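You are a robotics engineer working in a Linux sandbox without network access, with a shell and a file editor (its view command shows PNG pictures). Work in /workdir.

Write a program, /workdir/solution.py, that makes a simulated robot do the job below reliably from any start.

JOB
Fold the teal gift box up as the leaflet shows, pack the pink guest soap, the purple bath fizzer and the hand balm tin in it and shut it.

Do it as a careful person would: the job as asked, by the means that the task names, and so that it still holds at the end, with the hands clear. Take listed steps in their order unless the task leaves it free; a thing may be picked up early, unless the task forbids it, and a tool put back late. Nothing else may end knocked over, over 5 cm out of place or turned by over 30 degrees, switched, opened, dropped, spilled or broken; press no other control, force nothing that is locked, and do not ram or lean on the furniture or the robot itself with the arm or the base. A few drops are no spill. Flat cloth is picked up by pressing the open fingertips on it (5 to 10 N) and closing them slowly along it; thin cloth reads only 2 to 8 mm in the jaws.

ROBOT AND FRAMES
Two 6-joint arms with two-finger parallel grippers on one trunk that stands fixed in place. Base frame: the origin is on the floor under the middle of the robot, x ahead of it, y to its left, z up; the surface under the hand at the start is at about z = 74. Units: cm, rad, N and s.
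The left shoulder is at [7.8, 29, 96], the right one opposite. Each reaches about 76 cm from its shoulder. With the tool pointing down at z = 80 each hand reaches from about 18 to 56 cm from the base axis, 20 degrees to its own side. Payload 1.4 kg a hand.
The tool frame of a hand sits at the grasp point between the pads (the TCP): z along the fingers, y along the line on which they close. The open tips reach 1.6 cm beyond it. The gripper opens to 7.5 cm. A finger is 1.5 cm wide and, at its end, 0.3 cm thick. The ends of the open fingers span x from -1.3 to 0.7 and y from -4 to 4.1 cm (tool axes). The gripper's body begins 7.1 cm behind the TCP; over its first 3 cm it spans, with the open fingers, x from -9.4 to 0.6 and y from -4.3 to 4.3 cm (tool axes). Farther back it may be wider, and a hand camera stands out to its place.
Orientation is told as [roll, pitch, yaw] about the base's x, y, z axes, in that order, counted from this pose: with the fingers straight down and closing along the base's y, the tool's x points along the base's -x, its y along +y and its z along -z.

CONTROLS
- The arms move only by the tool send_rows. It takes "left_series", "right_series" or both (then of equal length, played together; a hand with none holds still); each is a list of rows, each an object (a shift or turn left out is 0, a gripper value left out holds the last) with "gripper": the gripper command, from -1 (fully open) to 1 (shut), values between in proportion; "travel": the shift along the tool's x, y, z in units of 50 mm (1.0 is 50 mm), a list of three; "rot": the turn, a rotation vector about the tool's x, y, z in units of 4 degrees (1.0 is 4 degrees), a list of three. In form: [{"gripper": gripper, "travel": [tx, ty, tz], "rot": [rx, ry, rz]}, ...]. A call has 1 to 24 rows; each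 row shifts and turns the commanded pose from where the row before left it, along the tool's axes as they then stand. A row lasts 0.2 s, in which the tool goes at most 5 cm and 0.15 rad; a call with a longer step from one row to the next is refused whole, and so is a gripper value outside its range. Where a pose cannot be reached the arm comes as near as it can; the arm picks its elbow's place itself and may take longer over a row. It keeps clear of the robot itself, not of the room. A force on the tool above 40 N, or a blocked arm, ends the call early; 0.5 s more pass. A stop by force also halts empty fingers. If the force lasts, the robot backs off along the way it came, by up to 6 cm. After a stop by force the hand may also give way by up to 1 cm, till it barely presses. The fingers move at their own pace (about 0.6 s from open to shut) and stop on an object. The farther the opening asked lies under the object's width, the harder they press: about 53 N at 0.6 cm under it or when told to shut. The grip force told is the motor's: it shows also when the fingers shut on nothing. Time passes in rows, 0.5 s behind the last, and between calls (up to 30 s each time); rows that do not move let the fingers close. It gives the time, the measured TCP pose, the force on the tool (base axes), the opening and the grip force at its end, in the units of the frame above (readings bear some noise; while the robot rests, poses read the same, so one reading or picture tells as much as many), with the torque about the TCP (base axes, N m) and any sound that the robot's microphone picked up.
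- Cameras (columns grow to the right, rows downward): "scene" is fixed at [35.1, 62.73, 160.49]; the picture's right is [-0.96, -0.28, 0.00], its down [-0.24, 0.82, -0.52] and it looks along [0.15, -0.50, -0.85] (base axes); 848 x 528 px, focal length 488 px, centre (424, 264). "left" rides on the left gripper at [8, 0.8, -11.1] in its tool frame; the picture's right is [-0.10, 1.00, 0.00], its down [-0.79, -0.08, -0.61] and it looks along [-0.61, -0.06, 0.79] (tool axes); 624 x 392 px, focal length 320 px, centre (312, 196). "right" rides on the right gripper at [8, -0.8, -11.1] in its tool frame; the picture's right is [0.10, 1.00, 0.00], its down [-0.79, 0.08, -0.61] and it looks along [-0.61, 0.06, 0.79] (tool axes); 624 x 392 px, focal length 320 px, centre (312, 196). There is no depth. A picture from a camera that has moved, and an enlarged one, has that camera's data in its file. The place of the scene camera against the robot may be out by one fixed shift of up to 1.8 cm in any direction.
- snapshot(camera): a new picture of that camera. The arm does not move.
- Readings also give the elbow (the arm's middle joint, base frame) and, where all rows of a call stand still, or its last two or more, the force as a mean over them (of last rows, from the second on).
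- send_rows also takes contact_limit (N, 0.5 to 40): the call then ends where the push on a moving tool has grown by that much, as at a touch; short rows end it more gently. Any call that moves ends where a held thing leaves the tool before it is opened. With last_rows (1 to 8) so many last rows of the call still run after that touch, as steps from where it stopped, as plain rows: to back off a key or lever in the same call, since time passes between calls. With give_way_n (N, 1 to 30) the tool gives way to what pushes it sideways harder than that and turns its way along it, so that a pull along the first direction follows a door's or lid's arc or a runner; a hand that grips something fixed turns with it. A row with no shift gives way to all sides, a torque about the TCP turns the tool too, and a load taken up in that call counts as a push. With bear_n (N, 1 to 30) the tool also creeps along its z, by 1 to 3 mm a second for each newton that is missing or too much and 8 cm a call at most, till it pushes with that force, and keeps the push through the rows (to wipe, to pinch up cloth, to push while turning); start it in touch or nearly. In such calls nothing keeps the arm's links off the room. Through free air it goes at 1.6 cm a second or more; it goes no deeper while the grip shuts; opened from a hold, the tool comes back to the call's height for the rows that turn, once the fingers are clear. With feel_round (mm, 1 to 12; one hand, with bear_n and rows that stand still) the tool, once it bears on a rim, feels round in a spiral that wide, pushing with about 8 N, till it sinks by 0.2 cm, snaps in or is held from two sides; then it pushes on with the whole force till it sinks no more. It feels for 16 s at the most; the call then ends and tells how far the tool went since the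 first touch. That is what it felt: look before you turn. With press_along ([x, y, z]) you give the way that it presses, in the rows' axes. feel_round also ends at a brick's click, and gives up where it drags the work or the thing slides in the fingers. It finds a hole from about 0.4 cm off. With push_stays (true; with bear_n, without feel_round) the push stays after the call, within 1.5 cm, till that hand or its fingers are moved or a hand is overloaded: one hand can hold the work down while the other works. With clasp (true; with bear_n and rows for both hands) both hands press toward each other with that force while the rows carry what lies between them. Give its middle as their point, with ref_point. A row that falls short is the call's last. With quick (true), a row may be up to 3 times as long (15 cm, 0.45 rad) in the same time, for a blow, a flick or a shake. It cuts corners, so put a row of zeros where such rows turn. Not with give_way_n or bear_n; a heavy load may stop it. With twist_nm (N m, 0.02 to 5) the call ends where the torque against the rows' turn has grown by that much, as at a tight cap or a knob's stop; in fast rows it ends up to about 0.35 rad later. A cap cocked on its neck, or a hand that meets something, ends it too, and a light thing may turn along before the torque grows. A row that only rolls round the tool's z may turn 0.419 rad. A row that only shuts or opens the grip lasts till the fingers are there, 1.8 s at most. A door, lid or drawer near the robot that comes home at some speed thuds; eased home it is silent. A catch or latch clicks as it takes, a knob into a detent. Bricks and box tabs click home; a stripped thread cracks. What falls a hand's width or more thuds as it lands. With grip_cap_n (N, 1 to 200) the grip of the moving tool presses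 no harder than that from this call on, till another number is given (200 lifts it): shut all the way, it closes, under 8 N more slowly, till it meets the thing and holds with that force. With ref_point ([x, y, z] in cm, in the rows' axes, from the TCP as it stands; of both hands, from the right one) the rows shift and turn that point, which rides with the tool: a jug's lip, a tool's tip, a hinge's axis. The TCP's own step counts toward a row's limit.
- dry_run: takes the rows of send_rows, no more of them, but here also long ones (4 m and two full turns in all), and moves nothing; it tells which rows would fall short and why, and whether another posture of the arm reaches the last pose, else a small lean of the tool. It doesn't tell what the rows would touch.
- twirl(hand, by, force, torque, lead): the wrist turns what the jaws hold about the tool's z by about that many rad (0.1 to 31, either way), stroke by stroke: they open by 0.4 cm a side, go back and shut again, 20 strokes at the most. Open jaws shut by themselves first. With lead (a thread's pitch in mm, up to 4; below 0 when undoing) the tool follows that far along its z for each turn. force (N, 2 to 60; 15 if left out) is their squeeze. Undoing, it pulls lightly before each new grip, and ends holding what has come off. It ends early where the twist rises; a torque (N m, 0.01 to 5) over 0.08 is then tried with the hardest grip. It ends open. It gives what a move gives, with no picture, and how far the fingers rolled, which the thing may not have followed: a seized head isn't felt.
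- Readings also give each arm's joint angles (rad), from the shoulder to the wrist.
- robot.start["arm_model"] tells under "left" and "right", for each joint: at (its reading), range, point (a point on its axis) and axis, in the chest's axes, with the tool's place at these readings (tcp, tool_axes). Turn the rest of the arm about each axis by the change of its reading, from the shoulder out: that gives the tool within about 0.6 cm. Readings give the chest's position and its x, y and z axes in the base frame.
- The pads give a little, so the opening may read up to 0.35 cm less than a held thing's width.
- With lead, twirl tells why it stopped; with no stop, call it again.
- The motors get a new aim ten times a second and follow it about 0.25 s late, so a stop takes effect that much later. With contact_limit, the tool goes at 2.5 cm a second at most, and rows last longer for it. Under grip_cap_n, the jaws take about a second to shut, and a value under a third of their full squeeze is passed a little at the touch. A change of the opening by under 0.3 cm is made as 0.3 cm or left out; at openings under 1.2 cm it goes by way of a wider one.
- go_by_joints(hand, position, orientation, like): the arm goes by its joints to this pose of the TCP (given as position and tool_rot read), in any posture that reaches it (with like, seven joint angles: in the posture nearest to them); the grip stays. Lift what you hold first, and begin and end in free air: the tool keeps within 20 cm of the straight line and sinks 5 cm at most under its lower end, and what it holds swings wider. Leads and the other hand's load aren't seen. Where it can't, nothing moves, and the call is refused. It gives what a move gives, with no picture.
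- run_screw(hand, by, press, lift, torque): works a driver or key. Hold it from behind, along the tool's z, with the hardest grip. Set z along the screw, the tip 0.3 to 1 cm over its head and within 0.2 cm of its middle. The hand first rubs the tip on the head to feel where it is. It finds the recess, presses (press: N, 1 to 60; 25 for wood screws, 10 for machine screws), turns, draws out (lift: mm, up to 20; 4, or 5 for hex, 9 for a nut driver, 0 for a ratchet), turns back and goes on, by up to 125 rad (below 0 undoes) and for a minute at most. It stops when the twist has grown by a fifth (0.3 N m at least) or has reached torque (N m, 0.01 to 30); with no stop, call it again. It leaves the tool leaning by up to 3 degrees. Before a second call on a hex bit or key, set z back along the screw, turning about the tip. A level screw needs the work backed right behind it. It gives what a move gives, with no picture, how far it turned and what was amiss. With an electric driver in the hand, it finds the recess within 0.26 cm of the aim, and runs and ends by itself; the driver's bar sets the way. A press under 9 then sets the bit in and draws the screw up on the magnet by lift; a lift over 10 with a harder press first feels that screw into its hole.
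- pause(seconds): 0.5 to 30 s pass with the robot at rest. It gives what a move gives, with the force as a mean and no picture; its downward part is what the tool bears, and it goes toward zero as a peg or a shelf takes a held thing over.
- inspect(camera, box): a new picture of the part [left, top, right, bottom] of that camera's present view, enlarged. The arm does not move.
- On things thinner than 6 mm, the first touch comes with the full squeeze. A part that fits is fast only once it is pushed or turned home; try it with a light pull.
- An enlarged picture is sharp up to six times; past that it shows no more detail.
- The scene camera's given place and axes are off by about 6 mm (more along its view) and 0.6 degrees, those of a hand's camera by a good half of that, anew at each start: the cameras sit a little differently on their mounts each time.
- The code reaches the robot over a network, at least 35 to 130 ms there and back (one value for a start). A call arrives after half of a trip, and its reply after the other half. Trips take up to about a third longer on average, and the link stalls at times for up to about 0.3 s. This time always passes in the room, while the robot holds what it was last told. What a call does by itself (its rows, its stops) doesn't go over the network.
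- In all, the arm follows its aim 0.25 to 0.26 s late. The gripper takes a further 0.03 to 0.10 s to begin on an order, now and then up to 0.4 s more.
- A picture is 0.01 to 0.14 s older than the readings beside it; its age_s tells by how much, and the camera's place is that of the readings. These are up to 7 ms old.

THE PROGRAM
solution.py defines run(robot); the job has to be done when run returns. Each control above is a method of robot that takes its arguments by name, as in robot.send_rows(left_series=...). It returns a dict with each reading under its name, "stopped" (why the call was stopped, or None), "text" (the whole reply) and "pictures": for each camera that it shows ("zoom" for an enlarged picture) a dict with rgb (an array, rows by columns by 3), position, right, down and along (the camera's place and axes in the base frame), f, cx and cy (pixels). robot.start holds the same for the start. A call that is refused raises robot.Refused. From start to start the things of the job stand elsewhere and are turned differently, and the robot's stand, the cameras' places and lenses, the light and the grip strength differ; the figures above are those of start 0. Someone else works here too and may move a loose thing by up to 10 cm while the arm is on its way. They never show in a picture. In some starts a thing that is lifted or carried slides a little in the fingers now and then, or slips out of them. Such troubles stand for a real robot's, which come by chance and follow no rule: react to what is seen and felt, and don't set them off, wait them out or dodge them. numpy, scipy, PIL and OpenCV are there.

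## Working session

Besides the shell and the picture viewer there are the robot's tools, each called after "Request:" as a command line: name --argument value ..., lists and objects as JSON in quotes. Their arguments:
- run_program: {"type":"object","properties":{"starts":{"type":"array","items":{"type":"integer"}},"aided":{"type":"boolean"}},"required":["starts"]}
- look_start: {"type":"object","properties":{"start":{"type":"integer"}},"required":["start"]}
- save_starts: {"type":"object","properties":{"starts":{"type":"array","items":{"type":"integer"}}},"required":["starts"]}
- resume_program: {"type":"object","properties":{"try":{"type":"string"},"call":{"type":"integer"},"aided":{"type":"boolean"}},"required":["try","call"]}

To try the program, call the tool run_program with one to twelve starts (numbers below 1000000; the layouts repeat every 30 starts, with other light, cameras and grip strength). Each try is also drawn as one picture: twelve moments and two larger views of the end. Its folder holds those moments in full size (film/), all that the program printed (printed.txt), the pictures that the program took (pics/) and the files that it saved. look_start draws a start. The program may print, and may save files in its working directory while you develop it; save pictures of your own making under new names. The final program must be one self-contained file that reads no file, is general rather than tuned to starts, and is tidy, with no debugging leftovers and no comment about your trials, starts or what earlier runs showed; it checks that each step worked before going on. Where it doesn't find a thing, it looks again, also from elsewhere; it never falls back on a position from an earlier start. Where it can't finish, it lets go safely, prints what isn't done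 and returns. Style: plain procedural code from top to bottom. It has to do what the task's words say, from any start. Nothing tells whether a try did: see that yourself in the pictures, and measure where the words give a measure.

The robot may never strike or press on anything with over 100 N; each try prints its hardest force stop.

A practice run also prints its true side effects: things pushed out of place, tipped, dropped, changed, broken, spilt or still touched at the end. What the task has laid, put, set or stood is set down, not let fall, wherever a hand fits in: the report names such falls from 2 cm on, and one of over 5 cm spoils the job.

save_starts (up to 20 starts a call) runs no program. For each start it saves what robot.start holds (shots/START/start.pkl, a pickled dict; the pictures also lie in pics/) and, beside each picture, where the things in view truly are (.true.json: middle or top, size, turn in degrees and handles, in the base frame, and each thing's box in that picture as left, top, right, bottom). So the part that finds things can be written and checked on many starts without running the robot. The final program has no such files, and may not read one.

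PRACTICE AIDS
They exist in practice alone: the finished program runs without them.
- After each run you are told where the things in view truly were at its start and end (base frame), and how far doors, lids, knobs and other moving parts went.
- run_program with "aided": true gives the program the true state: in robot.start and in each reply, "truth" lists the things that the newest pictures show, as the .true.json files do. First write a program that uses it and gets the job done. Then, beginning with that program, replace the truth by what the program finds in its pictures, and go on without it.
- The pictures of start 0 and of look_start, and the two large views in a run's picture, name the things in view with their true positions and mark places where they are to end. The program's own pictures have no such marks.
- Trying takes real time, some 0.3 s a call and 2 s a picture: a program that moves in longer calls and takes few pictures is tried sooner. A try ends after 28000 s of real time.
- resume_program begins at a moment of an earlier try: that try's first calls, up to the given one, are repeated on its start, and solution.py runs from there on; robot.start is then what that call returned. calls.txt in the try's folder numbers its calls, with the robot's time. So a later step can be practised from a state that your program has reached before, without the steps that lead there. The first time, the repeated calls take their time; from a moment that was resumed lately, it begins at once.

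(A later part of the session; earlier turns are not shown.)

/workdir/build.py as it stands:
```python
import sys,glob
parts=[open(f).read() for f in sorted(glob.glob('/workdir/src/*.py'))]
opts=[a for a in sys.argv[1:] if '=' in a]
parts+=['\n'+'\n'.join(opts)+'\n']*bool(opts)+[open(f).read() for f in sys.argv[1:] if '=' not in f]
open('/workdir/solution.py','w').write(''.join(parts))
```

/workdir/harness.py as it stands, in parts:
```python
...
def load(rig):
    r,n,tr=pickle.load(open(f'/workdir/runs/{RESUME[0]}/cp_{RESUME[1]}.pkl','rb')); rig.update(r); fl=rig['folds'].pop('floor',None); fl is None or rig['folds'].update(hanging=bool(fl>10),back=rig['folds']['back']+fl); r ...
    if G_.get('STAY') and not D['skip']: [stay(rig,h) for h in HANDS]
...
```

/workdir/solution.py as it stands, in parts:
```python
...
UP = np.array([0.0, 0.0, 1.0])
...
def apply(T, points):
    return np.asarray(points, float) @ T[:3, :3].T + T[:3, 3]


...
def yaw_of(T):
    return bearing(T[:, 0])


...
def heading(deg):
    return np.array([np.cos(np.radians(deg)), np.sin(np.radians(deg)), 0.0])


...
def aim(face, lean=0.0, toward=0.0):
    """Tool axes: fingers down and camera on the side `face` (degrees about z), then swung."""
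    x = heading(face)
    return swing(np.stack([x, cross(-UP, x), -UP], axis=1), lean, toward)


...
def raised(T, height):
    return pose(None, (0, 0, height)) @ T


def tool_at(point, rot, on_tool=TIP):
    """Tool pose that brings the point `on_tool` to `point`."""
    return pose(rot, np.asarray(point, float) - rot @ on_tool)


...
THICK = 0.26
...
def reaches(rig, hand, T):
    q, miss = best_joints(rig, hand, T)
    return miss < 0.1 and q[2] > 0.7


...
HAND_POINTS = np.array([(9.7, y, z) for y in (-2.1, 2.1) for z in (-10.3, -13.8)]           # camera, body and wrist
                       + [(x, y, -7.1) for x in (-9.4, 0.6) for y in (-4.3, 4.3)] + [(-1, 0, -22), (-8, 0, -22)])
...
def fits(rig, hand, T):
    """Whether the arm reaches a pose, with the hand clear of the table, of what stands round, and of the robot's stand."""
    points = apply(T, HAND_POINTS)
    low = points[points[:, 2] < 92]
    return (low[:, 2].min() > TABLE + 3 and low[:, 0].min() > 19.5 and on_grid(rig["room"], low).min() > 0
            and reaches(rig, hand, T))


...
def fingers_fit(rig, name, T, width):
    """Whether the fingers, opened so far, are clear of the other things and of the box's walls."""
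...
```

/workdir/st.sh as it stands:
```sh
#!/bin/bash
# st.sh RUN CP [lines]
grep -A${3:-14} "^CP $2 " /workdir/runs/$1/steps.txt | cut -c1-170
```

```bash
cd /workdir; ./st.sh 068_start48 4.2 70
```

```text
CP 4.2 call 216 t442 the front wall
 449 hold_down:8 L[1.8 2. 0.5] F[1.6 -1.3 -23.3] box[-0.1 0.1] -0 t0 front=7
 459 raise_front:15 R[-1.3 -8.7 8.3] F[-0.8 1.7 -0.2] box[-0.1 0.2] -0 t0 side-=84 fe-=89 front=84 top=6 inner=5 side+=81 fe+=88
 462 raise_front:20 R[-1.2 -11.6 8.5] F[1.2 2.1 -0.3] box[-0.1 0.2] -0 t0 fe-=95 front=91 fe+=93
 464 raise_front:23 R[-1.8 -4.4 5.8] F[0.4 -0. -9.9] box[-0.1 0.2] -0 t0 fe-=103 top=70 inner=14 side+=85 fe+=104
 466 retreat:2 L[1.6 9.5 9.3] F[0.3 0.6 1.4] box[-0.1 0.2] -0 t0 
 468 fold_front:10 R[-2.5 -4.9 4.3] F[-0.8 0.6 -7.3] box[-0.8 -0.2] -1 t0 side-=90 fe-=92 top=98 side+=90 fe+=94
 470 fold_front:10 R[-2.9 -4.8 2.4] F[-0.5 0. -6.5] box[-0.7 -0.4] -1 t0 inner=35 fe+=92
 472 fold_front:10 R[-3.3 -5.4 1.1] F[-0.4 -0.7 -4.9] box[-1. -0.9] -1 t0 fe-=90 inner=47
 473 fold_front:10 R[-3.5 -6.2 0.9] F[0.6 0.4 -6.5] box[-1.2 -0.5] -0 t0 inner=60 fe+=90
 474 fold_front:10 R[-3.3 -6.4 0.9] F[1.1 -0.1 -3.5] box[-1.1 0.] 1 t0 top=79 inner=87
 STOP 475.0 stopped in row 1 (right hand): the held thing left the tool; the commanded pose is now the measured one
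 475 fold_front:10 R[-3.4 -6.3 0.9] F[-0. 0. 0.1] box[-1.1 0.] 1 t0 front=89 top=81 inner=85 side+=88
 477 fold_front:15 R[-3.2 -7.5 1.2] F[0.6 -0. -1.7] box[-1. 0.5] -0 t2 side-=88 top=70 inner=110
 grip right 0.85
 481 let_go:2 R[-4.4 -8. 4.5] F[-0.1 -0.1 1.9] box[-2. -1.] -1 t6 top=73 inner=86
 look237 [36.8 -7.6] -7 ag0.96 err[0.1 0.] 0.8 front=48/51 top=54/54 inner=60/59
!! Trouble with the front wall: front at 48 degrees.
 491 pinch:3 R[-9.7 2.3 3.5] F[0.2 0.4 -1.1] box[-0.1 -0.] -1 t0 fe-=86 front=51 top=54 inner=59 side+=86 fe+=84
 grip right 0.23
 496 drag_once:6 R[-7.2 3.6 3.4] F[0.1 0. -0.1] box[2.3 1.1] -1 t0 
 498 let_go:2 R[-9.7 1.1 6.8] F[-0.3 -0.5 2.3] box[-0.1 0.2] -0 t0 
 look246 [39.4 -6.8] -8 ag0.96 err[0.2 -0.] 0.1
 509 hold_down:8 L[1.5 1.8 0.4] F[1.7 -1. -22.9] box[-0.2 0.] -0 t0 
 515 raise_front:15 R[-1.6 -9.4 5.1] F[-0. 4.6 -13.7] box[-0.2 0.] -0 t0 side-=90 fe-=87 top=63 inner=57 side+=90 fe+=87
 519 raise_front:20 R[-0.7 -13.3 5.6] F[0.3 0.2 0.1] box[-0.2 0.] -0 t0 side-=86 fe-=84 front=49 top=56 side+=86 fe+=83
 520 raise_front:23 R[-1.4 -8. 5.3] F[-0.8 3.2 -16.1] box[-0.2 0.] -0 t0 side-=90 fe-=95 front=60 top=60 inner=59 side+=90 fe+=98
 522 retreat:2 L[1.3 9.5 8.7] F[0.1 1. 2.4] box[-0.2 0.] -0 t0 
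 524 fold_front:10 R[-1.6 -7.3 5.3] F[-0.9 4.6 -14.9] box[-0.4 1.] -0 t0 fe-=93 fe+=95
 526 fold_front:10 R[-1.6 -7.4 5.3] F[1.3 6. -25.6] box[-0.4 1.] -0 t0 
 528 fold_front:10 R[-1.9 -7.3 5.] F[2.8 6. -30.8] box[-0.4 1.] -0 t0 fe-=95
 528 fold_front:10 R[-1.8 -7.3 4.9] F[4. 5.9 -32.5] box[-0.4 1.] -0 t0 fe+=97
 530 fold_front:10 R[-1.8 -7.3 5.1] F[4.5 6. -30.2] box[-0.4 1.] -0 t0 
 531 fold_front:10 R[-1.7 -7.3 5.3] F[4.6 6.3 -26.1] box[-0.4 1.] -0 t0 
 532 fold_front:15 R[-1.4 -7.8 5.3] F[-0.8 0.3 0.1] box[-0.4 0.8] -0 t0 fe-=87 front=56 fe+=87
 grip right 0.0
 535 retreat:2 R[-3.7 -7.9 12.8] F[-0.3 -0.5 2.] box[-0.4 0.9] -0 t0 side-=88 fe-=86 front=51 top=56 side+=86 fe+=84
 537 retreat:2 L[1.5 14.4 14.3] F[-0. 0.8 2.2] box[-0.4 0.9] -0 t0 
 look268 [39.1 -5.8] -7 ag0.96 err[0. 0.1] 0.7 front=54/51 top=72/56 inner=36/58
!! Trouble with the front wall: the inner wall didn't come down.
 550 hold_down:8 L[1.5 1.8 0.4] F[1.7 -0.8 -22.8] box[-0. -0.1] -1 t0 
 556 raise_front:15 R[-1.8 -8.6 5.3] F[0.3 4. -14.1] box[-0. -0.1] -1 t0 side-=90 fe-=89 front=54 top=61 side+=90 fe+=89
 559 raise_front:20 R[-1.4 -12.7 5.7] F[0.6 -0.1 0.1] box[-0. -0.1] -1 t0 side-=87 fe-=85 front=51 top=56 side+=86 fe+=84
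 560 raise_front:23 R[-2. -7.8 5.3] F[-0.2 2.7 -17.] box[-0. -0.1] -1 t0 side-=90 fe-=91 front=58 top=58 inner=60 side+=90 fe+=93
 562 retreat:2 L[1.5 9.5 8.7] F[-0.1 1. 2.4] box[-0.1 0.] -1 t0 
 565 fold_front:10 R[-2.1 -7.5 5.3] F[-0.3 4.9 -15.9] box[-0.1 0.4] -1 t0 fe-=93 fe+=95
 566 fold_front:10 R[-2.2 -7.6 5.3] F[1.7 6. -26.8] box[-0.1 0.4] -1 t0 fe-=96 fe+=98
 567 fold_front:10 R[-2.4 -7.5 5.] F[2.9 5.9 -31.1] box[-0.1 0.4] -1 t0 fe-=98 front=60 fe+=100
 568 fold_front:10 R[-2.5 -7.6 4.9] F[4. 5.8 -32.8] box[-0.1 0.4] -1 t0 
 569 fold_front:10 R[-2.3 -7.5 5.1] F[4.7 6. -30.5] box[-0.1 0.4] -1 t0 fe-=100 fe+=102
 570 fold_front:10 R[-2.3 -7.4 5.3] F[4.9 6.4 -26.8] box[-0.1 0.4] -1 t0 
 572 fold_front:15 R[-2. -7.6 5.4] F[-0.3 0.3 -0.1] box[-0.1 0.3] 0 t0 fe-=88 fe+=88
 grip right 0.0
 575 retreat:2 R[-4.2 -7.7 12.8] F[-0.2 -0.4 1.9] box[-0.1 0.9] 0 t0 side-=88 fe-=86 front=51 top=56 side+=86 fe+=84
 577 retreat:2 L[1.5 14.5 14.1] F[0.1 0.8 2.] box[-0.1 0.9] 0 t0 
 look290 [39.2 -5.] -7 ag0.96 err[0. -0.1] -0.3 front=50/51 top=76/56 inner=36/59
!! Trouble with the front wall: the inner wall didn't come down.
 589 hold_down:8 L[1.6 1.8 0.4] F[1.8 -1. -22.7] box[-0. 0.1] 0 t0 
 595 raise_front:15 R[-1.6 -9. 5.2] F[0.3 4.9 -15.4] box[-0. 0.1] 0 t0 side-=90 fe-=88 top=62 inner=58 side+=90 fe+=88
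 598 raise_front:20 R[-1.1 -13. 5.7] F[0.7 -0. 0.1] box[-0. 0.1] 0 t0 side-=87 fe-=85 top=56 side+=86 fe+=84
 600 raise_front:23 R[-1.7 -7.8 5.3] F[-0.3 2.9 -16.8] box[-0. 0.1] 0 t0 side-=90 fe-=92 front=60 top=59 side+=90 fe+=95
 602 retreat:2 L[1.4 9.4 8.8] F[0.1 1. 2.3] box[-0. 0.1] 0 t0 
 604 fold_front:10 R[-1.8 -7.9 5.3] F[-0.7 5.2 -15.7] box[-0.1 0.3] 0 t0 
 606 fold_front:10 R[-1.8 -7.9 5.3] F[1.4 6.2 -26.2] box[-0.1 0.3] 0 t0 fe-=95 fe+=97
 607 fold_front:10 R[-2.1 -7.9 4.9] F[2.6 6.2 -30.7] box[-0.1 0.3] 0 t0 
 608 fold_front:10 R[-2. -7.8 5.] F[3.7 6.1 -32.4] box[-0.1 0.3] 0 t0 fe-=96 fe+=99
 609 fold_front:10 R[-2. -7.8 5.1] F[4.2 6.3 -29.8] box[-0.1 0.3] 0 t0 
 610 fold_front:10 R[-1.9 -7.7 5.3] F[4.3 6.6 -25.8] box[-0.1 0.3] 0 t0 front=61
 612 fold_front:15 R[-1.9 -7.9 5.4] F[-0.2 0.5 -0.5] box[-0.2 0.3] -1 t0 fe-=87 front=57 fe+=87
 grip right 0.0
 615 retreat:2 R[-4. -7.8 12.9] F[0.1 -0.2 1.2] box[-0.1 0.5] -1 t0 side-=88 fe-=86 front=51 top=56 side+=86 fe+=84
```

```bash
cd /workdir; ./st.sh 068_start37 4.2 75
```

```text
CP 4.2 call 260 t550 the front wall
 558 hold_down:8 L[1.8 1.9 0.8] F[-0.1 0. -23.8] box[-0.1 0.3] -1 t0 front=8
 567 raise_front:15 R[-1.4 -9. 8.2] F[-0.5 2.8 -1.3] box[-0.1 0.4] -1 t0 front=83 top=6 inner=5 fe-=88 side-=84 fe+=88 side+=83
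 570 raise_front:20 R[-1.2 -11.9 8.4] F[1.1 1.8 0.] box[-0.1 0.4] -1 t0 front=90 fe-=90 fe+=90
 573 raise_front:23 R[-1.8 -4.9 5.4] F[-0.2 0. -8.2] box[-0.1 0.4] -1 t0 front=84 top=85 inner=13 side-=88 side+=88
 575 retreat:2 L[1.7 9.5 9.8] F[-0.4 0.5 0.7] box[-0.1 0.4] -1 t0 
 577 fold_front:10 R[-2.1 -5.5 4.6] F[-0.9 1.9 -9.6] box[-0.3 -0.2] -1 t0 front=87 top=94 inner=16 side-=90 side+=90
 579 fold_front:10 R[-2.6 -4.9 2.5] F[-1.1 0.3 -6.6] box[-0.3 -0.2] -1 t0 front=88 top=97 inner=36
 580 fold_front:10 R[-3.3 -5.6 1.1] F[-0.4 -0. -5.3] box[-0.5 -0.6] -1 t0 inner=51
 581 fold_front:10 R[-3.3 -6.3 0.9] F[0.3 0.5 -6.5] box[-0.7 -0.4] 0 t0 inner=62
 582 fold_front:10 R[-3.4 -6.8 0.7] F[0.7 0.5 -2.2] box[-0.7 -0.4] 0 t0 top=91 inner=71
 STOP 584.2 stopped in row 3 (right hand): the held thing left the tool; the commanded pose is now the measured one
 584 fold_front:10 R[-2.6 -6. 1.4] F[0. -0. 0.1] box[-0.2 0.5] 1 t0 top=77 inner=84
 586 fold_front:15 R[-2.8 -7.6 1.5] F[0.2 -0.2 -0.] box[-0.1 0.7] 0 t0 top=71 inner=109
 grip right 0.86
 589 let_go:2 R[-3.7 -7.8 4.9] F[-0.4 -0.5 2.7] box[-0.1 0.6] 0 t0 
 look281 [38.9 -6.5] -5 ag0.96 err[0.1 -0.3] -0.1 front=90/90 top=34/70 inner=102/108
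CP 4.3 call 281 t594 the tabs
 599 seat_tabs:6 R[-0.1 -7.6 2.7] F[0.6 0.1 -2.2] box[-0.1 0.3] 0 t0 
 grip right 0.97
 604 seat_tabs:12 R[-0. -7.6 2.4] F[0.2 0.1 -13.6] box[-0.1 0.5] 0 t0 
 605 seat_tabs:12 R[0. -7.5 2.3] F[0.1 0.1 -17.1] box[-0.1 0.5] 0 t0 
 607 seat_tabs:12 R[-0.5 -7.7 1.] F[-0.8 -0.9 -14.2] box[-0.2 0.4] -1 t0 top=70
 608 seat_tabs:12 R[-0.6 -7.8 0.1] F[-0.5 -0.6 -19.2] box[-0.3 0.3] -1 t0 
 610 seat_tabs:13 R[-0.7 -7.8 0.1] F[0.2 0.1 -0.5] box[-0.3 0.3] -1 t0 
 612 seat_tabs:6 R[3. -7.7 2.7] F[0.2 0.2 -1.9] box[-0.4 0.6] -1 t0 
 grip right 0.97
 618 seat_tabs:12 R[3. -7.6 2.3] F[-0.1 -0.2 -12.4] box[-0.3 0.5] -1 t0 
 619 seat_tabs:12 R[2.9 -7.7 1.5] F[-0.6 -0.5 -13.5] box[-0.3 0.5] -1 t0 
 621 seat_tabs:12 R[2.6 -7.9 0.1] F[-1.2 -0.8 -14.4] box[-0.4 0.4] -1 t0 top=74 inner=106
 622 seat_tabs:13 R[2.6 -7.9 0.1] F[-0.1 -0.1 -0.1] box[-0.4 0.4] -1 t0 
 625 seat_tabs:6 R[-3. -7.6 2.6] F[0.3 -0. -1.3] box[-0.4 0.4] -1 t0 inner=104
 grip right 0.87
 630 seat_tabs:12 R[-3.1 -7.5 2.3] F[0.2 0.1 -13.4] box[-0.4 0.5] -1 t0 top=76
 632 seat_tabs:12 R[-3.1 -7.6 2.3] F[0.3 0.3 -17.5] box[-0.4 0.5] -1 t0 
 633 seat_tabs:12 R[-3.1 -7.6 2.3] F[0.3 0.4 -21.6] box[-0.4 0.5] -1 t0 
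 634 seat_tabs:12 R[-3.1 -7.6 2.3] F[0.4 0.5 -24.9] box[-0.4 0.5] -1 t0 
 636 seat_tabs:12 R[-3.3 -7.7 2.2] F[0.2 0.4 -27.2] box[-0.4 0.5] -1 t0 
 637 seat_tabs:12 R[-3.4 -7.8 1.9] F[0.1 0.4 -29.4] box[-0.4 0.5] -1 t0 
 638 seat_tabs:13 R[-3.1 -7.7 2.4] F[0.4 0.4 -3.4] box[-0.4 0.5] -1 t0 
 642 retreat:2 R[-5.5 -7.8 9.6] F[-0. -0.3 1.5] box[-0.4 0.5] -1 t0 inner=102
 look315 [38.7 -6.1] -5 ag0.97 err[0.2 -0.2] 1.2 front=90/90 top=33/77 inner=106/102
!! Trouble with the tabs: the tabs didn't click.
 650 seat_tabs:6 R[-0.1 -7.5 2.6] F[0.2 -0.1 -1.2] box[-0.2 0.2] -1 t0 
 grip right 0.89
 656 seat_tabs:12 R[-0.1 -7.6 2.3] F[0.1 0.1 -13.5] box[-0.3 0.5] -0 t0 top=78
 657 seat_tabs:12 R[-0.1 -7.6 2.3] F[0.2 0.2 -17.6] box[-0.3 0.5] -0 t0 
 659 seat_tabs:12 R[-0.1 -7.6 2.2] F[0.4 0.4 -21.7] box[-0.3 0.5] -0 t0 
 660 seat_tabs:12 R[-0.2 -7.6 2.2] F[0.4 0.5 -24.7] box[-0.3 0.5] -0 t0 
 661 seat_tabs:12 R[-0.4 -7.6 2.1] F[0.3 0.4 -27.3] box[-0.3 0.5] -0 t0 
 SOUND 662.5 heard: click, click
 662 seat_tabs:12 R[-0.5 -7.8 1.8] F[0.1 0.3 -29.2] box[-0.3 0.5] -0 t0 top=80 inner=100
 664 seat_tabs:13 R[-0.1 -7.7 2.3] F[0.2 0.3 -2.9] box[-0.3 0.5] -0 t0 
 look330 [38.6 -5.8] -5 ag0.97 err[0.2 -0.2] 0.5 front=89/90 top=38/80 inner=107/99
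CP 5.0 call 330 t668 fold_lid
CP 5.1 call 330 t668 starting a crease of the lid
 676 hold_down:8 L[10.8 23.7 0.5] F[-0.3 0.4 -16.] box[-0.2 0.2] -0 t0 wing+=0
 682 pinch:3 R[-10. 6. 3.7] F[0.1 0.3 -0.5] box[-0.2 0.2] -0 t0 
 grip right 0.25
 690 break_crease:6 R[-9.7 6. 3.8] F[0.6 1.3 -2.] box[-0.1 0.2] -0 t0 
 692 let_go:2 R[-9.6 3.6 6.6] F[-0.4 -1.3 1.5] box[-0.1 0.2] -0 t0 
 look341 [38.6 -6.] -5 ag0.98 err[0.2 -0.4] 0.3
CP 5.2 call 341 t697 starting a crease of the lid
 704 hold_down:8 L[-0.4 30.5 0.3] F[-0.6 0.3 -15.5] box[-0.2 0.4] -0 t0 wing+=7
 710 pinch:3 R[-9.7 5.9 3.7] F[0.1 0.8 -1.1] box[-0.2 0.4] -0 t0 
 grip right 0.25
 718 break_crease:6 R[-9.7 5.8 3.8] F[0.1 1.7 -2.] box[-0.2 0.3] -0 t0 
 720 let_go:2 R[-9.8 3.6 6.6] F[-0.4 -1.7 2.] box[-0.2 0.3] -0 t0 
 look352 [38.6 -6.] -5 ag0.97 err[0.2 -0.3] 0.3
CP 5.3 call 352 t725 starting a crease of the lid
 733 hold_down:8 L[-11.5 23.7 0.4] F[-0.5 0.4 -16.1] box[-0.2 0.4] -0 t0 flap=7
 738 pinch:3 R[9.4 6. 3.8] F[-0.1 -0.2 -0.3] box[-0.2 0.4] -0 t0 
 grip right 0.25
 746 break_crease:6 R[9.5 6. 3.9] F[-0.7 -0.3 0.4] box[-0.3 0.3] -0 t0 
 748 let_go:2 R[9.7 3.5 6.5] F[-0.4 -0.7 0.9] box[-0.3 0.3] -0 t0 
 look363 [38.6 -6.2] -5 ag0.97 err[0.1 -0.3] 0.3
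```

```bash
cd /workdir; ./st.sh 068_start37 5.5 62; for r in 068_start33 068_start10; do ./st.sh $r 5.5 7; done
```

```text
CP 5.5 call 372 t782 a wing
 788 hold_down:8 R[1.3 19.2 0.3] F[0.6 -0.4 -21.2] box[-0. 0.3] -0 t28 
 795 catch_edge:9 L[-15.6 24.1 0.1] F[0.4 -1.8 -8.4] box[-0. 0.3] -0 t28 
 796 catch_edge:13 L[-15.8 24.2 -0.] F[5.5 -1.8 -7.5] box[-0. 0.3] -0 t28 
 798 catch_edge:14 L[-13.2 24.1 0.5] F[2. 0.5 0.6] box[-0. 0.3] -0 t28 
 802 raise_panel:19 L[-7.7 23.8 4.3] F[-0.6 0.6 1.1] box[-0. 0.3] -0 t28 wing-=15
 804 push_over:8 L[-5.4 24.2 2.2] F[-1. 0.8 1.5] box[-0. 0.3] -0 t28 
 808 fold_lid_panel:9 L[-6.8 24.3 0.4] F[0.1 -0.1 -2.2] box[-0. 0.3] -0 t28 
 810 fold_lid_panel:10 L[-9.4 24. 3.2] F[-1.3 1.2 3.5] box[-0. 0.3] -0 t28 
 look386 [38.5 -6.4] -5 ag0.97 err[0. -0.4] 0.3 wing-=14/15
!! Trouble with a wing: wing- at 14 degrees.
 824 hold_down:8 R[1.6 19. 0.2] F[0.4 0.1 -21.8] box[-0. 0.4] -0 t28 
 831 catch_edge:9 L[-15.6 23.8 0.1] F[0.2 -0.8 -5.4] box[-0. 0.4] -0 t28 
 833 catch_edge:13 L[-15.8 24. -0.] F[5.5 -1.2 -7.1] box[-0. 0.4] -0 t28 
 834 catch_edge:14 L[-12.9 23.8 0.6] F[2.1 0.3 0.1] box[-0. 0.4] -0 t28 
 839 raise_panel:19 L[-11.1 23.8 3.3] F[2.7 0.2 2.1] box[-0. 0.4] -0 t28 wing-=80
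 840 push_over:8 L[-9.1 23.6 3.1] F[2.7 0.9 1.7] box[-0. 0.4] -0 t28 wing-=86
 841 push_over:8 L[-9.1 23.7 3.1] F[3. 0.8 1.9] box[-0. 0.4] -0 t28 
 842 push_over:8 L[-9.1 23.7 3.1] F[3.4 0.8 1.8] box[-0. 0.4] -0 t28 
 842 push_over:8 L[-9.1 23.7 3.1] F[3.5 0.9 1.9] box[-0. 0.4] -0 t28 
 843 push_over:8 L[-9.1 23.7 3.1] F[3.8 0.9 1.8] box[-0. 0.4] -0 t28 
 844 push_over:8 L[-9. 23.7 3.1] F[3.8 1. 2.3] box[-0. 0.4] -0 t28 wing-=88
 845 push_over:8 L[-8.9 23.7 3.1] F[3.6 1. 1.9] box[-0. 0.4] -0 t28 wing-=90
 846 push_over:8 L[-8.8 23.7 3.2] F[3.8 0.7 1.2] box[-0. 0.4] -0 t28 
 846 push_over:8 L[-8.8 23.7 3.1] F[3.8 0.7 1.2] box[-0. 0.4] -0 t28 
 847 push_over:8 L[-8.8 23.7 3.1] F[3.8 0.7 1.2] box[-0. 0.4] -0 t28 
 848 push_over:8 L[-8.5 23.6 3.2] F[3.4 0.8 1.4] box[-0. 0.4] -0 t28 wing-=96
 849 push_over:8 L[-8.5 23.5 3.2] F[3. 0.8 0.8] box[-0. 0.4] -0 t28 
 850 push_over:8 L[-8.5 23.7 3.1] F[3.2 0.3 -0.3] box[-0. 0.4] -0 t28 
 850 push_over:8 L[-8.4 23.7 3.1] F[3.4 0.1 -0.7] box[-0. 0.4] -0 t28 wing-=98
 856 fold_lid_panel:9 L[-9.2 23.7 0.1] F[2.7 -0.6 -4.2] box[-0. 0.4] -0 t28 wing-=80
 858 fold_lid_panel:10 L[-10. 23.8 2.9] F[-0.3 0.9 3.7] box[-0. 0.4] -0 t28 wing-=71
 look413 [38.2 -5.9] -8 ag0.97 err[0. -0.4] 0.3 wing-=59/56
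!! Trouble with a wing: wing- at 59 degrees.
 871 pinch:3 R[-9.9 2.8 3.6] F[0.3 0.5 -0.7] box[-0. 0.4] -0 t0 wing-=56
 grip right 0.25
 876 drag_once:6 R[-8.3 2. 3.5] F[-0.2 -0.2 0.3] box[1.4 -0.4] -0 t0 
 878 let_go:2 R[-9.6 0.8 6.8] F[-0.5 -1.2 2.1] box[-0.1 0.6] -0 t0 
 look422 [39.5 -6.8] -7 ag0.96 err[0.1 -0.4] 1.1
 891 hold_down:8 R[1.4 18.8 0.1] F[0.5 0.6 -22.1] box[-0.1 0.3] -1 t26 back=26
 897 catch_edge:7 L[-11.7 23.8 2.9] F[-1. 1.5 3.1] box[-0.1 0.3] -1 t26 
 899 raise_panel:19 L[-10.1 23.9 3.3] F[1. 0.9 1.6] box[-0.1 0.3] -1 t26 wing-=94
 900 push_over:8 L[-7.6 23.8 3.] F[1.8 0.5 -1.5] box[-0.1 0.3] -1 t26 wing-=110
 901 push_over:8 L[-7.8 23.9 2.5] F[2.1 0.1 -3.] box[-0.1 0.3] -1 t26 
 902 push_over:8 L[-7.9 23.8 2.3] F[2.7 0.3 -3.5] box[-0.1 0.3] -1 t26 
 903 push_over:8 L[-7.8 23.9 2.2] F[3.2 0.3 -4.2] box[-0.1 0.3] -1 t26 wing-=112
 904 push_over:8 L[-7.6 23.9 2.1] F[3.5 0.3 -4.7] box[-0.1 0.3] -1 t26 wing-=119
 904 push_over:8 L[-7.1 23.9 1.8] F[3.1 0.4 -5.4] box[-0.1 0.3] -1 t26 wing-=134
 905 push_over:8 L[-6.8 23.8 1.5] F[2.1 1.2 -3.9] box[-0.1 0.3] -1 t26 wing-=146
 910 fold_lid_panel:9 L[-6.3 23.8 0.7] F[-0.6 1. -1.6] box[-0.1 0.3] -1 t26 wing-=172
 912 fold_lid_panel:10 L[-10. 24. 3.1] F[-1.2 1.4 3.3] box[-0.1 0.3] -1 t26 wing-=98
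 look440 [39.5 -6.8] -7 ag0.96 err[0. -0.4] 0.3 wing-=95/95
CP 5.6 call 440 t919 a wing
 925 pinch:3 R[-10. 2.8 3.5] F[-0.1 -0.4 0.8] box[-0. 0.4] -0 t0 wing-=95
 grip right 0.25
 930 drag_once:6 R[-9.5 -0.2 3.5] F[-0.3 -1.7 2.6] box[0.4 -0.3] 13 t0 
 932 let_go:2 R[-9.9 0.3 6.6] F[-0.6 -1.3 2.8] box[-0.1 0.5] -1 t0 
 look449 [40. -7.5] 6 ag0.97 err[0.1 -0.3] 0.8
 945 hold_down:8 R[-1.4 18.8 0.2] F[0.2 0.2 -22.1] box[-0.1 0.4] -1 t25 
 951 catch_edge:9 L[15.3 24.2 0.2] F[-0.4 -0. -3.4] box[-0.1 0.4] -1 t25 
 953 catch_edge:13 L[14.2 24.3 0.2] F[-4.8 0.5 -1.6] box[-0.1 0.4] -1 t25 
 954 catch_edge:14 L[14.2 24.3 0.2] F[-6.4 0.2 -0.5] box[-0.1 0.4] -1 t25 
 957 raise_panel:19 L[13.6 24.3 3.] F[-5.4 0.2 1.] box[-0.1 0.4] -1 t25 wing+=55
CP 5.5 call 290 t605 a wing
 612 hold_down:8 R[1.7 19. 0.5] F[-0.7 -0.6 -21.4] box[-0. 0.3] -0 t29 side+=89
 619 catch_edge:9 L[-16. 24.4 0.1] F[1. -1.5 -5.5] box[-0. 0.3] -0 t29 
 621 catch_edge:13 L[-15.9 24.2 0.1] F[6.3 -2.2 -7.] box[-0. 0.3] -0 t29 
 623 catch_edge:14 L[-13.5 24.8 0.2] F[2.7 0.1 1.3] box[-0. 0.3] -0 t29 
 628 raise_panel:19 L[-14.2 24.5 2.4] F[5.9 -0. 1.4] box[-0. 0.3] -0 t29 wing-=50
 628 push_over:8 L[-11.9 24.6 2.7] F[5.2 -0.1 3.1] box[-0. 0.3] -0 t29 wing-=53
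 629 push_over:8 L[-11.3 24.6 3.1] F[5.7 -0.1 1.9] box[-0. 0.3] -0 t29 wing-=62
CP 5.5 call 334 t725 a wing
 732 hold_down:8 R[1.6 18.6 0.4] F[-1. -0.7 -22.2] box[0.2 0.4] -0 t27 
 738 catch_edge:9 L[-15.6 24.3 0.1] F[1.2 -2.3 -8.9] box[0.2 0.4] -0 t27 
 740 catch_edge:13 L[-15.8 24.5 -0.] F[6. -2.9 -9.1] box[0.2 0.4] -0 t27 
 742 catch_edge:14 L[-13.5 24.4 0.3] F[2.3 1.2 1.7] box[0.2 0.4] -0 t27 
 746 raise_panel:19 L[-13.6 24.5 2.5] F[5. -0.6 0.7] box[0.2 0.4] -0 t27 wing-=42
 747 push_over:8 L[-12.3 24.5 2.6] F[5.5 0.1 3.2] box[0.2 0.4] -0 t27 wing-=45
 748 push_over:8 L[-12.3 24.5 2.6] F[6.4 -0.8 2.4] box[0.2 0.4] -0 t27 wing-=47
```

```bash
cd /workdir; cat exp.py; grep "^CP 4" runs/068_start*/log.txt; grep -n "" runs/068_start48/calls.txt | sed -n 228,238p | cut -c1-200
```

```text
def rep(rig,tag):
    T,A=truth(rig); P=panel_poses(A); tab=apply(P['inner'],(5,-19.62,.13))
    log(tag,'R',np.round(tip_now(rig,'right'),2).tolist(),'F',rig['box'][:3,:3].T@felt(rig,'right'),'w',rig['reply']['right_grip_width'],'fti',A['front'],A['top'],A['inner'],'tab',np.round(tab[1:],2).tolist(),'clicks',rig['clicks'])
def seat_tabs(rig):
    hand, rot = "right", aim(180, 14, 0)
    rig["tip"][hand] = low_corner(rot)
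    transit(rig, {hand: way(rig, hand, (U, -7.8, 7), rot, width=3.5)})
    rep(rig,'start')
    for cap in CAPS:
        glide(rig, {hand: [way(rig, hand, (U, -7.8, 4), rot), way(rig, hand, (U, -7.8, Z), rot)]}, 1.2)
        grip(rig, hand, 0, grip_cap_n=cap); rep(rig,f'grip {cap}')
        for force in (5,9,13,17,21,25,29):
            if rig["clicks"] < 2 and tip_now(rig, hand)[2] > 1:
                glide(rig, {hand: [way(rig, hand, (U, -7.8, tip_now(rig, hand)[2]), rot, -force * UP)] * 2}, 0.8); rep(rig,f' f {force}')
        glide(rig, {hand: [plain(actual(rig, hand))]})
        grip(rig, hand, 3.5); rep(rig,'off')
        if rig['clicks']>=2: break
    raise SystemExit
runs/068_start10/log.txt:CP 4.0 call 228 t490 fold_front_wall
runs/068_start10/log.txt:CP 4.1 call 228 t490 starting the front crease
runs/068_start10/log.txt:CP 4.2 call 239 t518 the front wall
runs/068_start10/log.txt:CP 4.3 call 260 t561 the tabs
runs/068_start33/log.txt:CP 4.0 call 201 t406 fold_front_wall
runs/068_start33/log.txt:CP 4.1 call 201 t406 starting the front crease
runs/068_start33/log.txt:CP 4.2 call 212 t434 the front wall
runs/068_start33/log.txt:CP 4.3 call 233 t475 the tabs
runs/068_start37/log.txt:CP 4.0 call 249 t522 fold_front_wall
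runs/068_start37/log.txt:CP 4.1 call 249 t522 starting the front crease
runs/068_start37/log.txt:CP 4.2 call 260 t550 the front wall
runs/068_start37/log.txt:CP 4.3 call 281 t594 the tabs
runs/068_start48/log.txt:CP 4.0 call 205 t414 fold_front_wall
runs/068_start48/log.txt:CP 4.1 call 205 t414 starting the front crease
runs/068_start48/log.txt:CP 4.2 call 216 t442 the front wall
228:228 474.1 s send_rows
229:229 475.0 s send_rows
230:230 476.3 s go_by_joints
231:231 477.4 s send_rows
232:232 478.2 s send_rows
233:233 479.7 s send_rows
234:234 481.2 s send_rows
235:235 486.0 s send_rows
236:236 486.0 s snapshot
237:237 486.1 s snapshot
238:238 490.1 s send_rows
```

```bash
cd /workdir; for r in runs/068_start{37,48,33,10}; do echo == $r; grep -E "^CP (2|5)\.|catch_edge:(9|13|14)" $r/steps.txt | grep -B1 -A0 -E "catch_edge" | grep -v "^--" | sed -E 's/ box.*//; s/catch_edge//; s/call.*//' | awk '/^CP/{printf "\n%s",$0; next}{printf " |%s",$0}' | sed -E 's/\| [0-9]+ :/|/g' | cut -c1-260; echo; done
```

```text
== runs/068_start37

CP 2.1  |9 L[16.8 2.4 0.2] F[0.5 -0.4 -4.7] |13 L[15.5 2.4 0.2] F[-4.3 0.2 -1.5] |14 L[15.5 2.4 0.2] F[-4.8 0.2 -1.3]
CP 2.2  |9 R[-16.6 -2.2 0.2] F[0.3 1.5 -5.6] |13 R[-14.9 -2.6 0.1] F[3.7 1.6 -3.6] |14 R[-14.8 -2.7 0.1] F[4.8 0.5 -2.]
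CP 2.3  |9 R[-16.6 -3.2 0.3] F[1.5 2.5 -7.9] |13 R[-14.9 -3.8 0.1] F[4.9 2.7 -6.3] |14 R[-14.9 -3.8 0.2] F[6. 1. -2.9]
CP 2.4  |9 L[16.8 3.1 0.2] F[0.3 -0.2 -4.4] |13 L[15.3 3.2 0.2] F[-3.4 -0.1 -2.3] |14 L[15.3 3.2 0.3] F[-5.1 0.1 -1.4]
CP 5.5  |9 L[-15.6 24.1 0.1] F[0.4 -1.8 -8.4] |13 L[-15.8 24.2 -0.] F[5.5 -1.8 -7.5] |14 L[-13.2 24.1 0.5] F[2. 0.5 0.6] |9 L[-15.6 23.8 0.1] F[0.2 -0.8 -5.4] |13 L[-15.8 24. -0.] F[5.5 -1.2 -7.1] |14 L[-12.9 23.8 0.6] F[2.1 0.3 0.1]
CP 5.6  |9 L[15.3 24.2 0.2] F[-0.4 -0. -3.4] |13 L[14.2 24.3 0.2] F[-4.8 0.5 -1.6] |14 L[14.2 24.3 0.2] F[-6.4 0.2 -0.5]
CP 5.7  |9 L[2.7 34.8 0.] F[-0.3 -0. -3.6] |13 L[2.8 34.6 0.] F[-0.1 -7.1 -5.7] |14 L[2.8 33.4 0.1] F[-1.2 -3.9 1.1]

== runs/068_start48

CP 2.1  |9 L[16.6 2.3 0.1] F[0.6 -0.8 -4.1] |13 L[15.1 2.4 0.] F[-4.2 0.1 -1.3] |14 L[15.2 2.4 0.1] F[-5.4 0.6 -0.5]
CP 2.2  |9 R[-16.6 -2.2 0.1] F[0.3 1.1 -5.] |13 R[-14.7 -2.6 -0.] F[3.5 1.3 -3.5] |14 R[-14.7 -2.6 0.] F[4.7 0.4 -1.6]
CP 2.3  |9 R[-16.7 -3.2 0.1] F[1.1 1.5 -6.] |13 R[-14.7 -3.4 0.] F[3.9 1.3 -4.8] |14 R[-14.7 -3.4 0.] F[5.4 0.2 -1.6]
CP 2.4  |9 L[16.7 3.2 0.1] F[0.4 -0.6 -3.7] |13 L[15.1 3.3 0.1] F[-4.1 0.4 -1.7] |14 L[15.1 3.3 0.1] F[-5.5 0.3 -0.6]

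== runs/068_start33

CP 2.1  |9 R[-17.4 -2.6 -0.7] F[-0.4 -0.4 -0.5] |13 R[-14.7 -2. -0.5] F[3.3 -0.1 -0.9] |14 R[-14.7 -2. -0.6] F[4.3 -0.7 -0.]
CP 2.2  |9 R[-17.2 -3.7 -0.7] F[-0.3 -0.1 -1.7] |13 R[-14.8 -3.1 -0.7] F[3.4 0.4 -1.6] |14 R[-14.8 -3.1 -0.8] F[4.7 -0.6 0.6]
CP 2.3  |9 L[16.6 3. 0.1] F[-0.1 -0.3 -3.1] |13 L[15. 3.1 0.1] F[-3.6 0.1 -2.3] |14 L[14.9 3.2 0.1] F[-5. -0. -1.2]
CP 5.5  |9 L[-16. 24.4 0.1] F[1. -1.5 -5.5] |13 L[-15.9 24.2 0.1] F[6.3 -2.2 -7.] |14 L[-13.5 24.8 0.2] F[2.7 0.1 1.3]
CP 5.6  |9 L[14.7 24.3 0.1] F[-0.2 -0.3 -2.7] |13 L[13.8 24.5 0.1] F[-4.5 0.2 -1.4] |14 L[13.8 24.5 0.] F[-6.5 0.6 -0.2]
CP 5.7  |9 L[2.5 35.5 0.] F[0.5 -1.4 -4.4] |13 L[2.6 33.6 0.1] F[-0. -6.2 -3.] |14 L[2.5 33.6 0.1] F[-0.4 -6.8 -0.7]

== runs/068_start10

CP 2.1  |9 L[16.5 2.2 0.1] F[0.4 -0.4 -3.9] |13 L[15.3 2.3 0.1] F[-4.3 0.5 -1.4] |14 L[15.3 2.3 0.1] F[-5.1 0.6 -0.9]
CP 2.2  |9 R[-16.8 -2.4 0.] F[0.1 1.1 -5.1] |13 R[-14.8 -2.5 -0.] F[3.6 0.9 -4.2] |14 R[-14.8 -2.4 0.] F[4.7 -0.2 -1.8]
CP 2.3  |9 R[-16.9 -3. 0.] F[1. 1.2 -5.8] |13 R[-14.7 -3.2 -0.] F[4.2 0.8 -5.3] |14 R[-14.8 -3.1 -0.1] F[5.5 0. -2.1]
CP 2.4  |9 L[16.3 3.3 0.1] F[0.3 -0.4 -3.9] |13 L[15.1 3.3 0.1] F[-3.9 0.2 -1.8] |14 L[15.1 3.3 0.2] F[-5.2 0.4 -1.5]
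CP 5.5  |9 L[-15.6 24.3 0.1] F[1.2 -2.3 -8.9] |13 L[-15.8 24.5 -0.] F[6. -2.9 -9.1] |14 L[-13.5 24.4 0.3] F[2.3 1.2 1.7]
CP 5.6  |9 L[15.3 24.5 0.] F[0.2 -0.6 -3.8] |13 L[13.7 24.6 0.1] F[-3.7 0.1 -2.8] |14 L[13.7 24.6 0.1] F[-5.7 0.5 -1.]
CP 5.7  |9 L[2.9 35.3 -0.] F[0. -0.6 -4.1] |13 L[2.9 33.3 0.] F[0.1 -5. -4.2] |14 L[2.9 33.3 0.1] F[-0.6 -6.4 -2.]
```

```bash
cd /workdir; cat kk.py; cat mock.py | head -80; cat mockall.sh
```

```text
import pickle,numpy as np,os,sys
sys.path.insert(0,'/workdir'); os.makedirs('/tmp/t',exist_ok=True); os.chdir('/tmp/t')
import solution as S, clear
from solution import *
print=S._print
rig=pickle.load(open('/tmp/mock/10/cp_6.0.pkl','rb'))[0]
for h in HANDS: rig['dq'][h]=np.zeros(6)
def ev(TL,TR,w=(0,0)):
    T={'left':TL,'right':TR}; r={h:best_joints(rig,h,T[h]) for h in HANDS}
    st=min(np.maximum(P[:,0]-17.5,P[:,2]-89).min() for P in (apply(T[h],HAND_POINTS) for h in HANDS))
    return np.array([clear.links(S,rig['arm'],{h:r[h][0] for h in HANDS}),clear.hands(S,T,dict(zip(HANDS,w))),st,-r['left'][1],-r['right'][1]])
def worst(pairs,w=(0,0)): return np.min([ev(a,b,w) for a,b in pairs],0)
def holdT(h,B,at,rot):
    rig['box']=B; p=np.array([*at,.3]); t=low_corner(rot); return B@tool_at(p,leaning_out(rig,h,p,rot,t),t)
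"""Kinematic stand-in for smoke tests: python3 mock.py START"""
import sys,os,pickle,copy,numpy as np,cv2,time,json,inspect
N=int(sys.argv[1]); sys.path.insert(0,'/workdir'); os.makedirs(f'/tmp/mock/{N}',exist_ok=True); os.chdir(f'/tmp/mock/{N}')
import solution as S, clear
from scipy.spatial.transform import Rotation
EDGE={0:(24,-3),1:(36,8),2:(20,-6),3:(30,5),4:(20,-5),5:(21,-3),6:(19,0),7:(18,0),8:(30,-3),9:(27,5),10:(24,3),11:(25,-2),12:(24,4),13:(24,-5),14:(25,-5),15:(29,-7),16:(22,0),17:(24,0),18:(21,0),19:(24,-4)}[N%30]
class Robot:
    class Refused(Exception): pass
    def __init__(s,n):
        s.start=pickle.load(open(f'/workdir/shots/{n}/start.pkl','rb')); th=[]
        for m in (n%30,n%30+30):
            for c in ['scene','left','right']:
                if os.path.exists(f'/workdir/shots/{m}'): th+=json.load(open(f'/workdir/shots/{m}/pics/000_{c}.true.json'))['things']
        T={t['name']:t for t in th[::-1]}; s.start.pop('truth',None); b=T['teal gift box']; s.B=S.flat_pose(*b['centre'][:2],b['yaw']); s.folds={}
        s.things={n:S.flat_pose(*T[v]['centre'][:2],T[v]['yaw']) for n,v in S.ITEMS.items()}
        s.arm={h:S.make_arm(s.start,h) for h in S.HANDS}; s.q={h:S.read_joints(s.start,h) for h in S.HANDS}
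        s.cmd={h:S.read_pose(s.start,h) for h in S.HANDS}; s.w={h:7.5 for h in S.HANDS}; s.t=0; s.qr=dict(s.q); s.held=None
        s.M={h:S.inv(s.cmd[h])@S.camera_pose(s.start['pictures'][h]) for h in S.HANDS}
    def reply(s):
        r={'time_s':s.t,'stopped':None,'text':'','pictures':{}}; fn=[f.f_code.co_name for f,_ in __import__('traceback').walk_stack(sys._getframe())]
        for h in S.HANDS:
            T=S.forward(s.arm[h],s.qr[h])[0]; r[h+'_position']=T[:3,3]; r[h+'_tool_rot']=Rotation.from_matrix(T[:3,:3]@np.diag([-1.,1,-1])).as_euler('xyz')
            r[h+'_joint angles']=np.insert(s.qr[h],2,0); r[h+'_grip_width']=max(s.w[h],.85 if 'fold_front' in fn else .22); r[h+'_gripper_force']=0; r[h+'_force']=[0,0,0]
        if 'seat_tabs' in fn and 'transit' not in fn: r['text']='heard: click'
        if s.w['right']>5: s.held=None
        elif s.held: s.things[s.held[0]]=T@s.held[1]
        elif 'carry' in fn:
            for n,P in s.things.items():
                if np.linalg.norm(P[:3,3]-S.apply(T,S.TIP))<2: s.held=(n,S.inv(T)@P)
        if s.held: r['right_grip_width']=4.9
        return r
    def send_rows(s,left_series=None,right_series=None,**kw):
        n=len(left_series or right_series); assert 1<=n<=24; g1=g2=g3=99; short=0
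        for k in range(n):
            for h,rows in (('left',left_series),('right',right_series)):
                if not rows: continue
                r=rows[k]; tr=np.array(r['travel'])*5; ro=np.radians(np.array(r['rot'])*4); assert np.linalg.norm(tr)<=5.001 and np.linalg.norm(ro)<=.1501,(tr,ro)
                s.cmd[h]=s.cmd[h]@S.pose(S.turn(ro),tr); s.w[h]=(1-r['gripper'])*3.75
                s.q[h],m=S.solve_joints(s.arm[h],s.cmd[h],s.q[h]); short=max(short,m)
                P=S.apply(s.cmd[h],S.HAND_POINTS); g3=min(g3,np.maximum(P[:,0]-17.5,P[:,2]-89).min())
            g1=min(g1,clear.links(S,s.arm,s.q))
        T={h:S.aimed(s.rig,h)[0] for h in S.HANDS}; g2=clear.hands(S,T,s.w)
        for h in S.HANDS: s.qr[h]=S.solve_joints(s.arm[h],T[h],s.q[h])[0]-s.rig['dq'][h] if h in s.rig['aim'] else s.q[h]
        if g1<2 or g2<2 or g3<1.5 or short>.4: S.log(f'MOCK t{s.t:.0f} links {g1:.1f} hands {g2:.1f} stand {g3:.1f} short {short:.1f}',' < '.join([f'{f.f_code.co_name}:{l-f.f_code.co_firstlineno}' for f,l in __import__('traceback').walk_stack(sys._getframe()) if 'solution' in f.f_code.co_filename and f.f_code.co_name not in ('send','glide','_','<lambda>','g')][:3]))
        s.t+=.55+.2*n; return s.reply()
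    def snapshot(s,camera):
        p=dict(s.start['pictures'][camera]); s.t+=.1
        if camera!='scene':
            C=S.forward(s.arm[camera],s.qr[camera])[0]@s.M[camera]; p.update(position=C[:3,3],right=C[:3,0],down=C[:3,1],along=C[:3,2])
        C=S.camera_pose(p); H,W=p['rgb'].shape[:2]; u,v=np.meshgrid(np.arange(W)+.5-p['cx'],np.arange(H)+.5-p['cy']); d=np.stack([u,v,u*0+p['f']],-1)@C[:3,:3].T
        G=S.apply(S.inv(S.flat_pose(EDGE[0],0,EDGE[1])),C[:3,3]+d*((74-C[2,3])/np.minimum(d[...,2:],-1e-3)))
        im=np.zeros_like(p['rgb']); im[:]=(160,138,100); im[(G[...,0]<0)|(G[...,1]<-50)]=(100,78,50); im[(G[...,0]>41)&(G[...,1]>3)&(G[...,1]<43)]=(200,200,200)
        def poly(P,c):
            P=S.apply(S.inv(C),P)
            if (P[:,2]>1).all(): cv2.fillConvexPoly(im,cv2.convexHull((S.pixels(p,P)*16).astype(np.int32)),c,cv2.LINE_AA,4)
        for P in S.panel_corners(S.panel_poses(s.folds)): poly(S.apply(s.B,P),(55,110,115))
        for n,c in (('soap',(200,165,170)),('fizzer',(150,120,190)),('tin',(200,180,90))): poly(S.apply(s.things[n],S.THINGS[n]['shape']),c)
        if camera!='scene':
            for y in (-1,1): poly(S.apply(C@S.inv(s.M[camera]),[(.55,y*(s.w[camera]/2+.15),1.6),(.55,y*s.w[camera]/2,-5),(.55,y*(s.w[camera]/2+2),-5),(-8,y*s.w[camera]/2,-5)]),(30,30,30))
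        p['rgb']=im; return {'pictures':{camera:p,'zoom':p},'text':'','time_s':s.t}
r=Robot(N)
@S.wrapf('send')
def _(f,rig,*a,**k): r.rig=rig; return f(rig,*a,**k)
rng=np.random.default_rng(N)
@S.wrapf('look')
def _(f,rig,e):
    r.B=rig['box']; r.folds={**rig['folds'],**e}; f(rig,e)
@S.wrapf('fit_box')
def _(f,pics,box,folds,names): return f(pics,box,folds,names) if os.environ.get('FIT') else (1,r.B,dict(r.folds))
@S.wrapf('push_once')
def _(f,rig,g): f(rig,g); rig['box']=rig['box']@S.nudge(rng.normal(size=6)*(.6,.6,0,0,0,.04))
@S.wrapf('stroke')
def _(f,rig,h,rot,pts,press,drag):
    f(rig,h,rot,pts,press,drag)
    for n,P in r.things.items():
        if pts[0][2]>75 and np.linalg.norm(P[:2,3]-pts[0][:2])<2: P[:3,3]+=pts[-1]-pts[0]
S.run(r); S.log('sim',r.t)
#!/bin/bash
export OMP_NUM_THREADS=1 OPENBLAS_NUM_THREADS=1
L=${@:-$(seq 0 19)}
echo $L | tr ' ' '\n' | xargs -P2 -I{} sh -c 'python3 /workdir/mock.py {} > /tmp/mock/out{}.txt 2>&1'
for n in $L; do echo "$n: $(tail -1 /tmp/mock/out$n.txt | cut -c1-110) $(grep -c predicted /tmp/mock/$n/log.txt) pushes $(grep -c stroke /tmp/mock/$n/log.txt) strokes $(tail -1 /tmp/mock/$n/log.txt | cut -c1-8)"; done
python3 - $L <<'P'
import sys,re,collections
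W=collections.defaultdict(dict)
for n in sys.argv[1:]:
    cp='0'
    for l in open(f'/tmp/mock/{n}/log.txt'):
        if l.startswith('CP'): cp=l.split()[1]
        m=re.match(r' MISS (\w+) ([\d.]+) \[.*\] (.*)',l)
        if m: k=(cp,'miss '+m[1],m[3]); W[k][n]=max(W[k].get(n,0),float(m[2]))
        m=re.match(r'MOCK t\d+ links (\S+) hands (\S+) stand (\S+) short (\S+) (\S+ < \S+)',l)
        if m:
            for nm,v,bad,f in (('links',m[1],float(m[1])<1.5,min),('hands',m[2],float(m[2])<1.5,min),('stand',m[3],float(m[3])<1.5,min),('short',m[4],float(m[4])>.4,max)):
                if bad: k=(cp,nm,m[5].replace(' ','')); W[k][n]=f(W[k].get(n,float(v)),float(v))
for k in sorted(W): print(*k,len(W[k]),' '.join(f'{n}:{v}' for n,v in list(W[k].items())[:7]))
P
```

```bash
cd /workdir; sed -n '/^CP 6.0/,$p' runs/068_start37/log.txt | cut -c1-150 | head -30; cat > /tmp/p1.py <<'E'
import pickle,numpy as np,os,sys
sys.path.insert(0,'/workdir'); os.makedirs('/tmp/t',exist_ok=True); os.chdir('/tmp/t')
import solution as S
from solution import *
print=S._print
rig=pickle.load(open('/workdir/runs/068_start37/cp_6.0.pkl','rb'))[0]
print(rig['box'][:2,3],yaw_of(rig['box']),rig['folds'],{n:T[:2,3] for n,T in rig['things'].items()})
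for lean in (0,5,10,15,22):
  for u in (-6,-5.3,-4,5.3):
    at=apply(rig['box'],(u,-2.8,THICK)); f=yaw_of(rig['box'])+180
    T=tool_at(at+(0.6+lean/150)*UP-lean/80*heading(f),aim(f,lean,f+180))
    P=apply(T,HAND_POINTS)
    print(lean,u,fits(rig,'right',T),fingers_fit(rig,'fizzer',T,5.8),reaches(rig,'right',T),reaches(rig,'right',raised(T,7)),P[P[:,2]<92][:,0].min().round(1))
E
python3 build.py harness.py; python3 /tmp/p1.py
```

```text
CP 6.0 call 478 t1002 pack
 thing482 soap (array([35.7, -36.2]), 0, 9378) err [-0.8 -0.9 0.3]
 thing490 soap (array([38.4, -4.8]), 6, 1488) err [-1.2 -1.4 0.3]
 thing490 fizzer (array([53.1, -36.2]), 0, 563) err [-1.1 -0.9 -0.]
 thing492 fizzer (array([53.8, -36.2]), 0, 3873) err [-0.5 -0.8 -0.]
 thing500 soap (array([38.3, -4.8]), 8, 1527) err [-1.3 -1.4 2.3]
 thing500 fizzer (array([43.5, -9.9]), 0, 389) err [-1. -0.9 -0.]
 stroke right [45.1 -35.5] [40.4 -26.7] lean 8
 thing505 soap (array([38.3, -4.9]), 7, 1521) err [-1.3 -1.5 1.3]
 stroke right [40. -26.1] [36.5 -16.7] lean 8
 thing512 tin (array([37.1, -16.8]), 0, 4263) err [-0.1 -0.3 -0.]
!! Trouble with the tin: the tin isn't in the fingers.
 thing520 tin (array([37.3, -17.4]), 0, 4543) err [-0.1 -0.5 -0.]
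!! Trouble with the tin: the tin isn't in the fingers.
 thing528 tin (array([37.5, -17.8]), 0, 4422) err [-0.1 -0.5 -0.]
!! Trouble with the tin: the tin isn't in the fingers.
 thing536 tin (array([37.5, -18.1]), 0, 4514) err [-0.1 -0.5 -0.]
 thing546 tin (array([37.7, -20.8]), 0, 4830) err [-0.1 -0.5 -0.]
!! Trouble with the tin: the tin isn't in the fingers.
!! Stopped, since the tin didn't get to its place. Not done: packing, shutting the box.
END wall 1492 cpu 23
[39.9 -7. ] 6.334586233696057 {'front': 90, 'top': 82, 'inner': 98, 'back': np.float64(25.0), 'lid': 0.0, 'flap': np.float64(64.0), 'side+': 90, 'front ear+': 90, 'back ear+': np.float64(83.0), 'wing+': np.float64(100.0), 'side-': 90, 'front ear-': 90, 'back ear-': np.float64(88.0), 'wing-': np.float64(95.0), 'hanging': False} {'soap': array([ 36.4, -34.9]), 'tin': array([ 46.2, -35.6]), 'fizzer': array([ 54.1, -35.3])}
0 -6 True True True True 24.4
0 -5.3 True True True True 25.0
0 -4 True True True True 26.3
0 5.3 True False True True 35.6
5 -6 True True True True 23.1
5 -5.3 True True True True 23.8
5 -4 True True True True 25.1
5 5.3 True False True True 34.3
10 -6 True True True True 22.0
10 -5.3 True True True True 22.7
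10 -4 True True True True 24.0
10 5.3 True True True True 33.2
15 -6 True True True True 20.9
15 -5.3 True True True True 21.6
15 -4 True True True True 22.9
15 5.3 True True True True 32.1
22 -6 True True True True 19.6
22 -5.3 True True True True 20.3
22 -4 True True True True 21.6
22 5.3 True True True True 30.8
```

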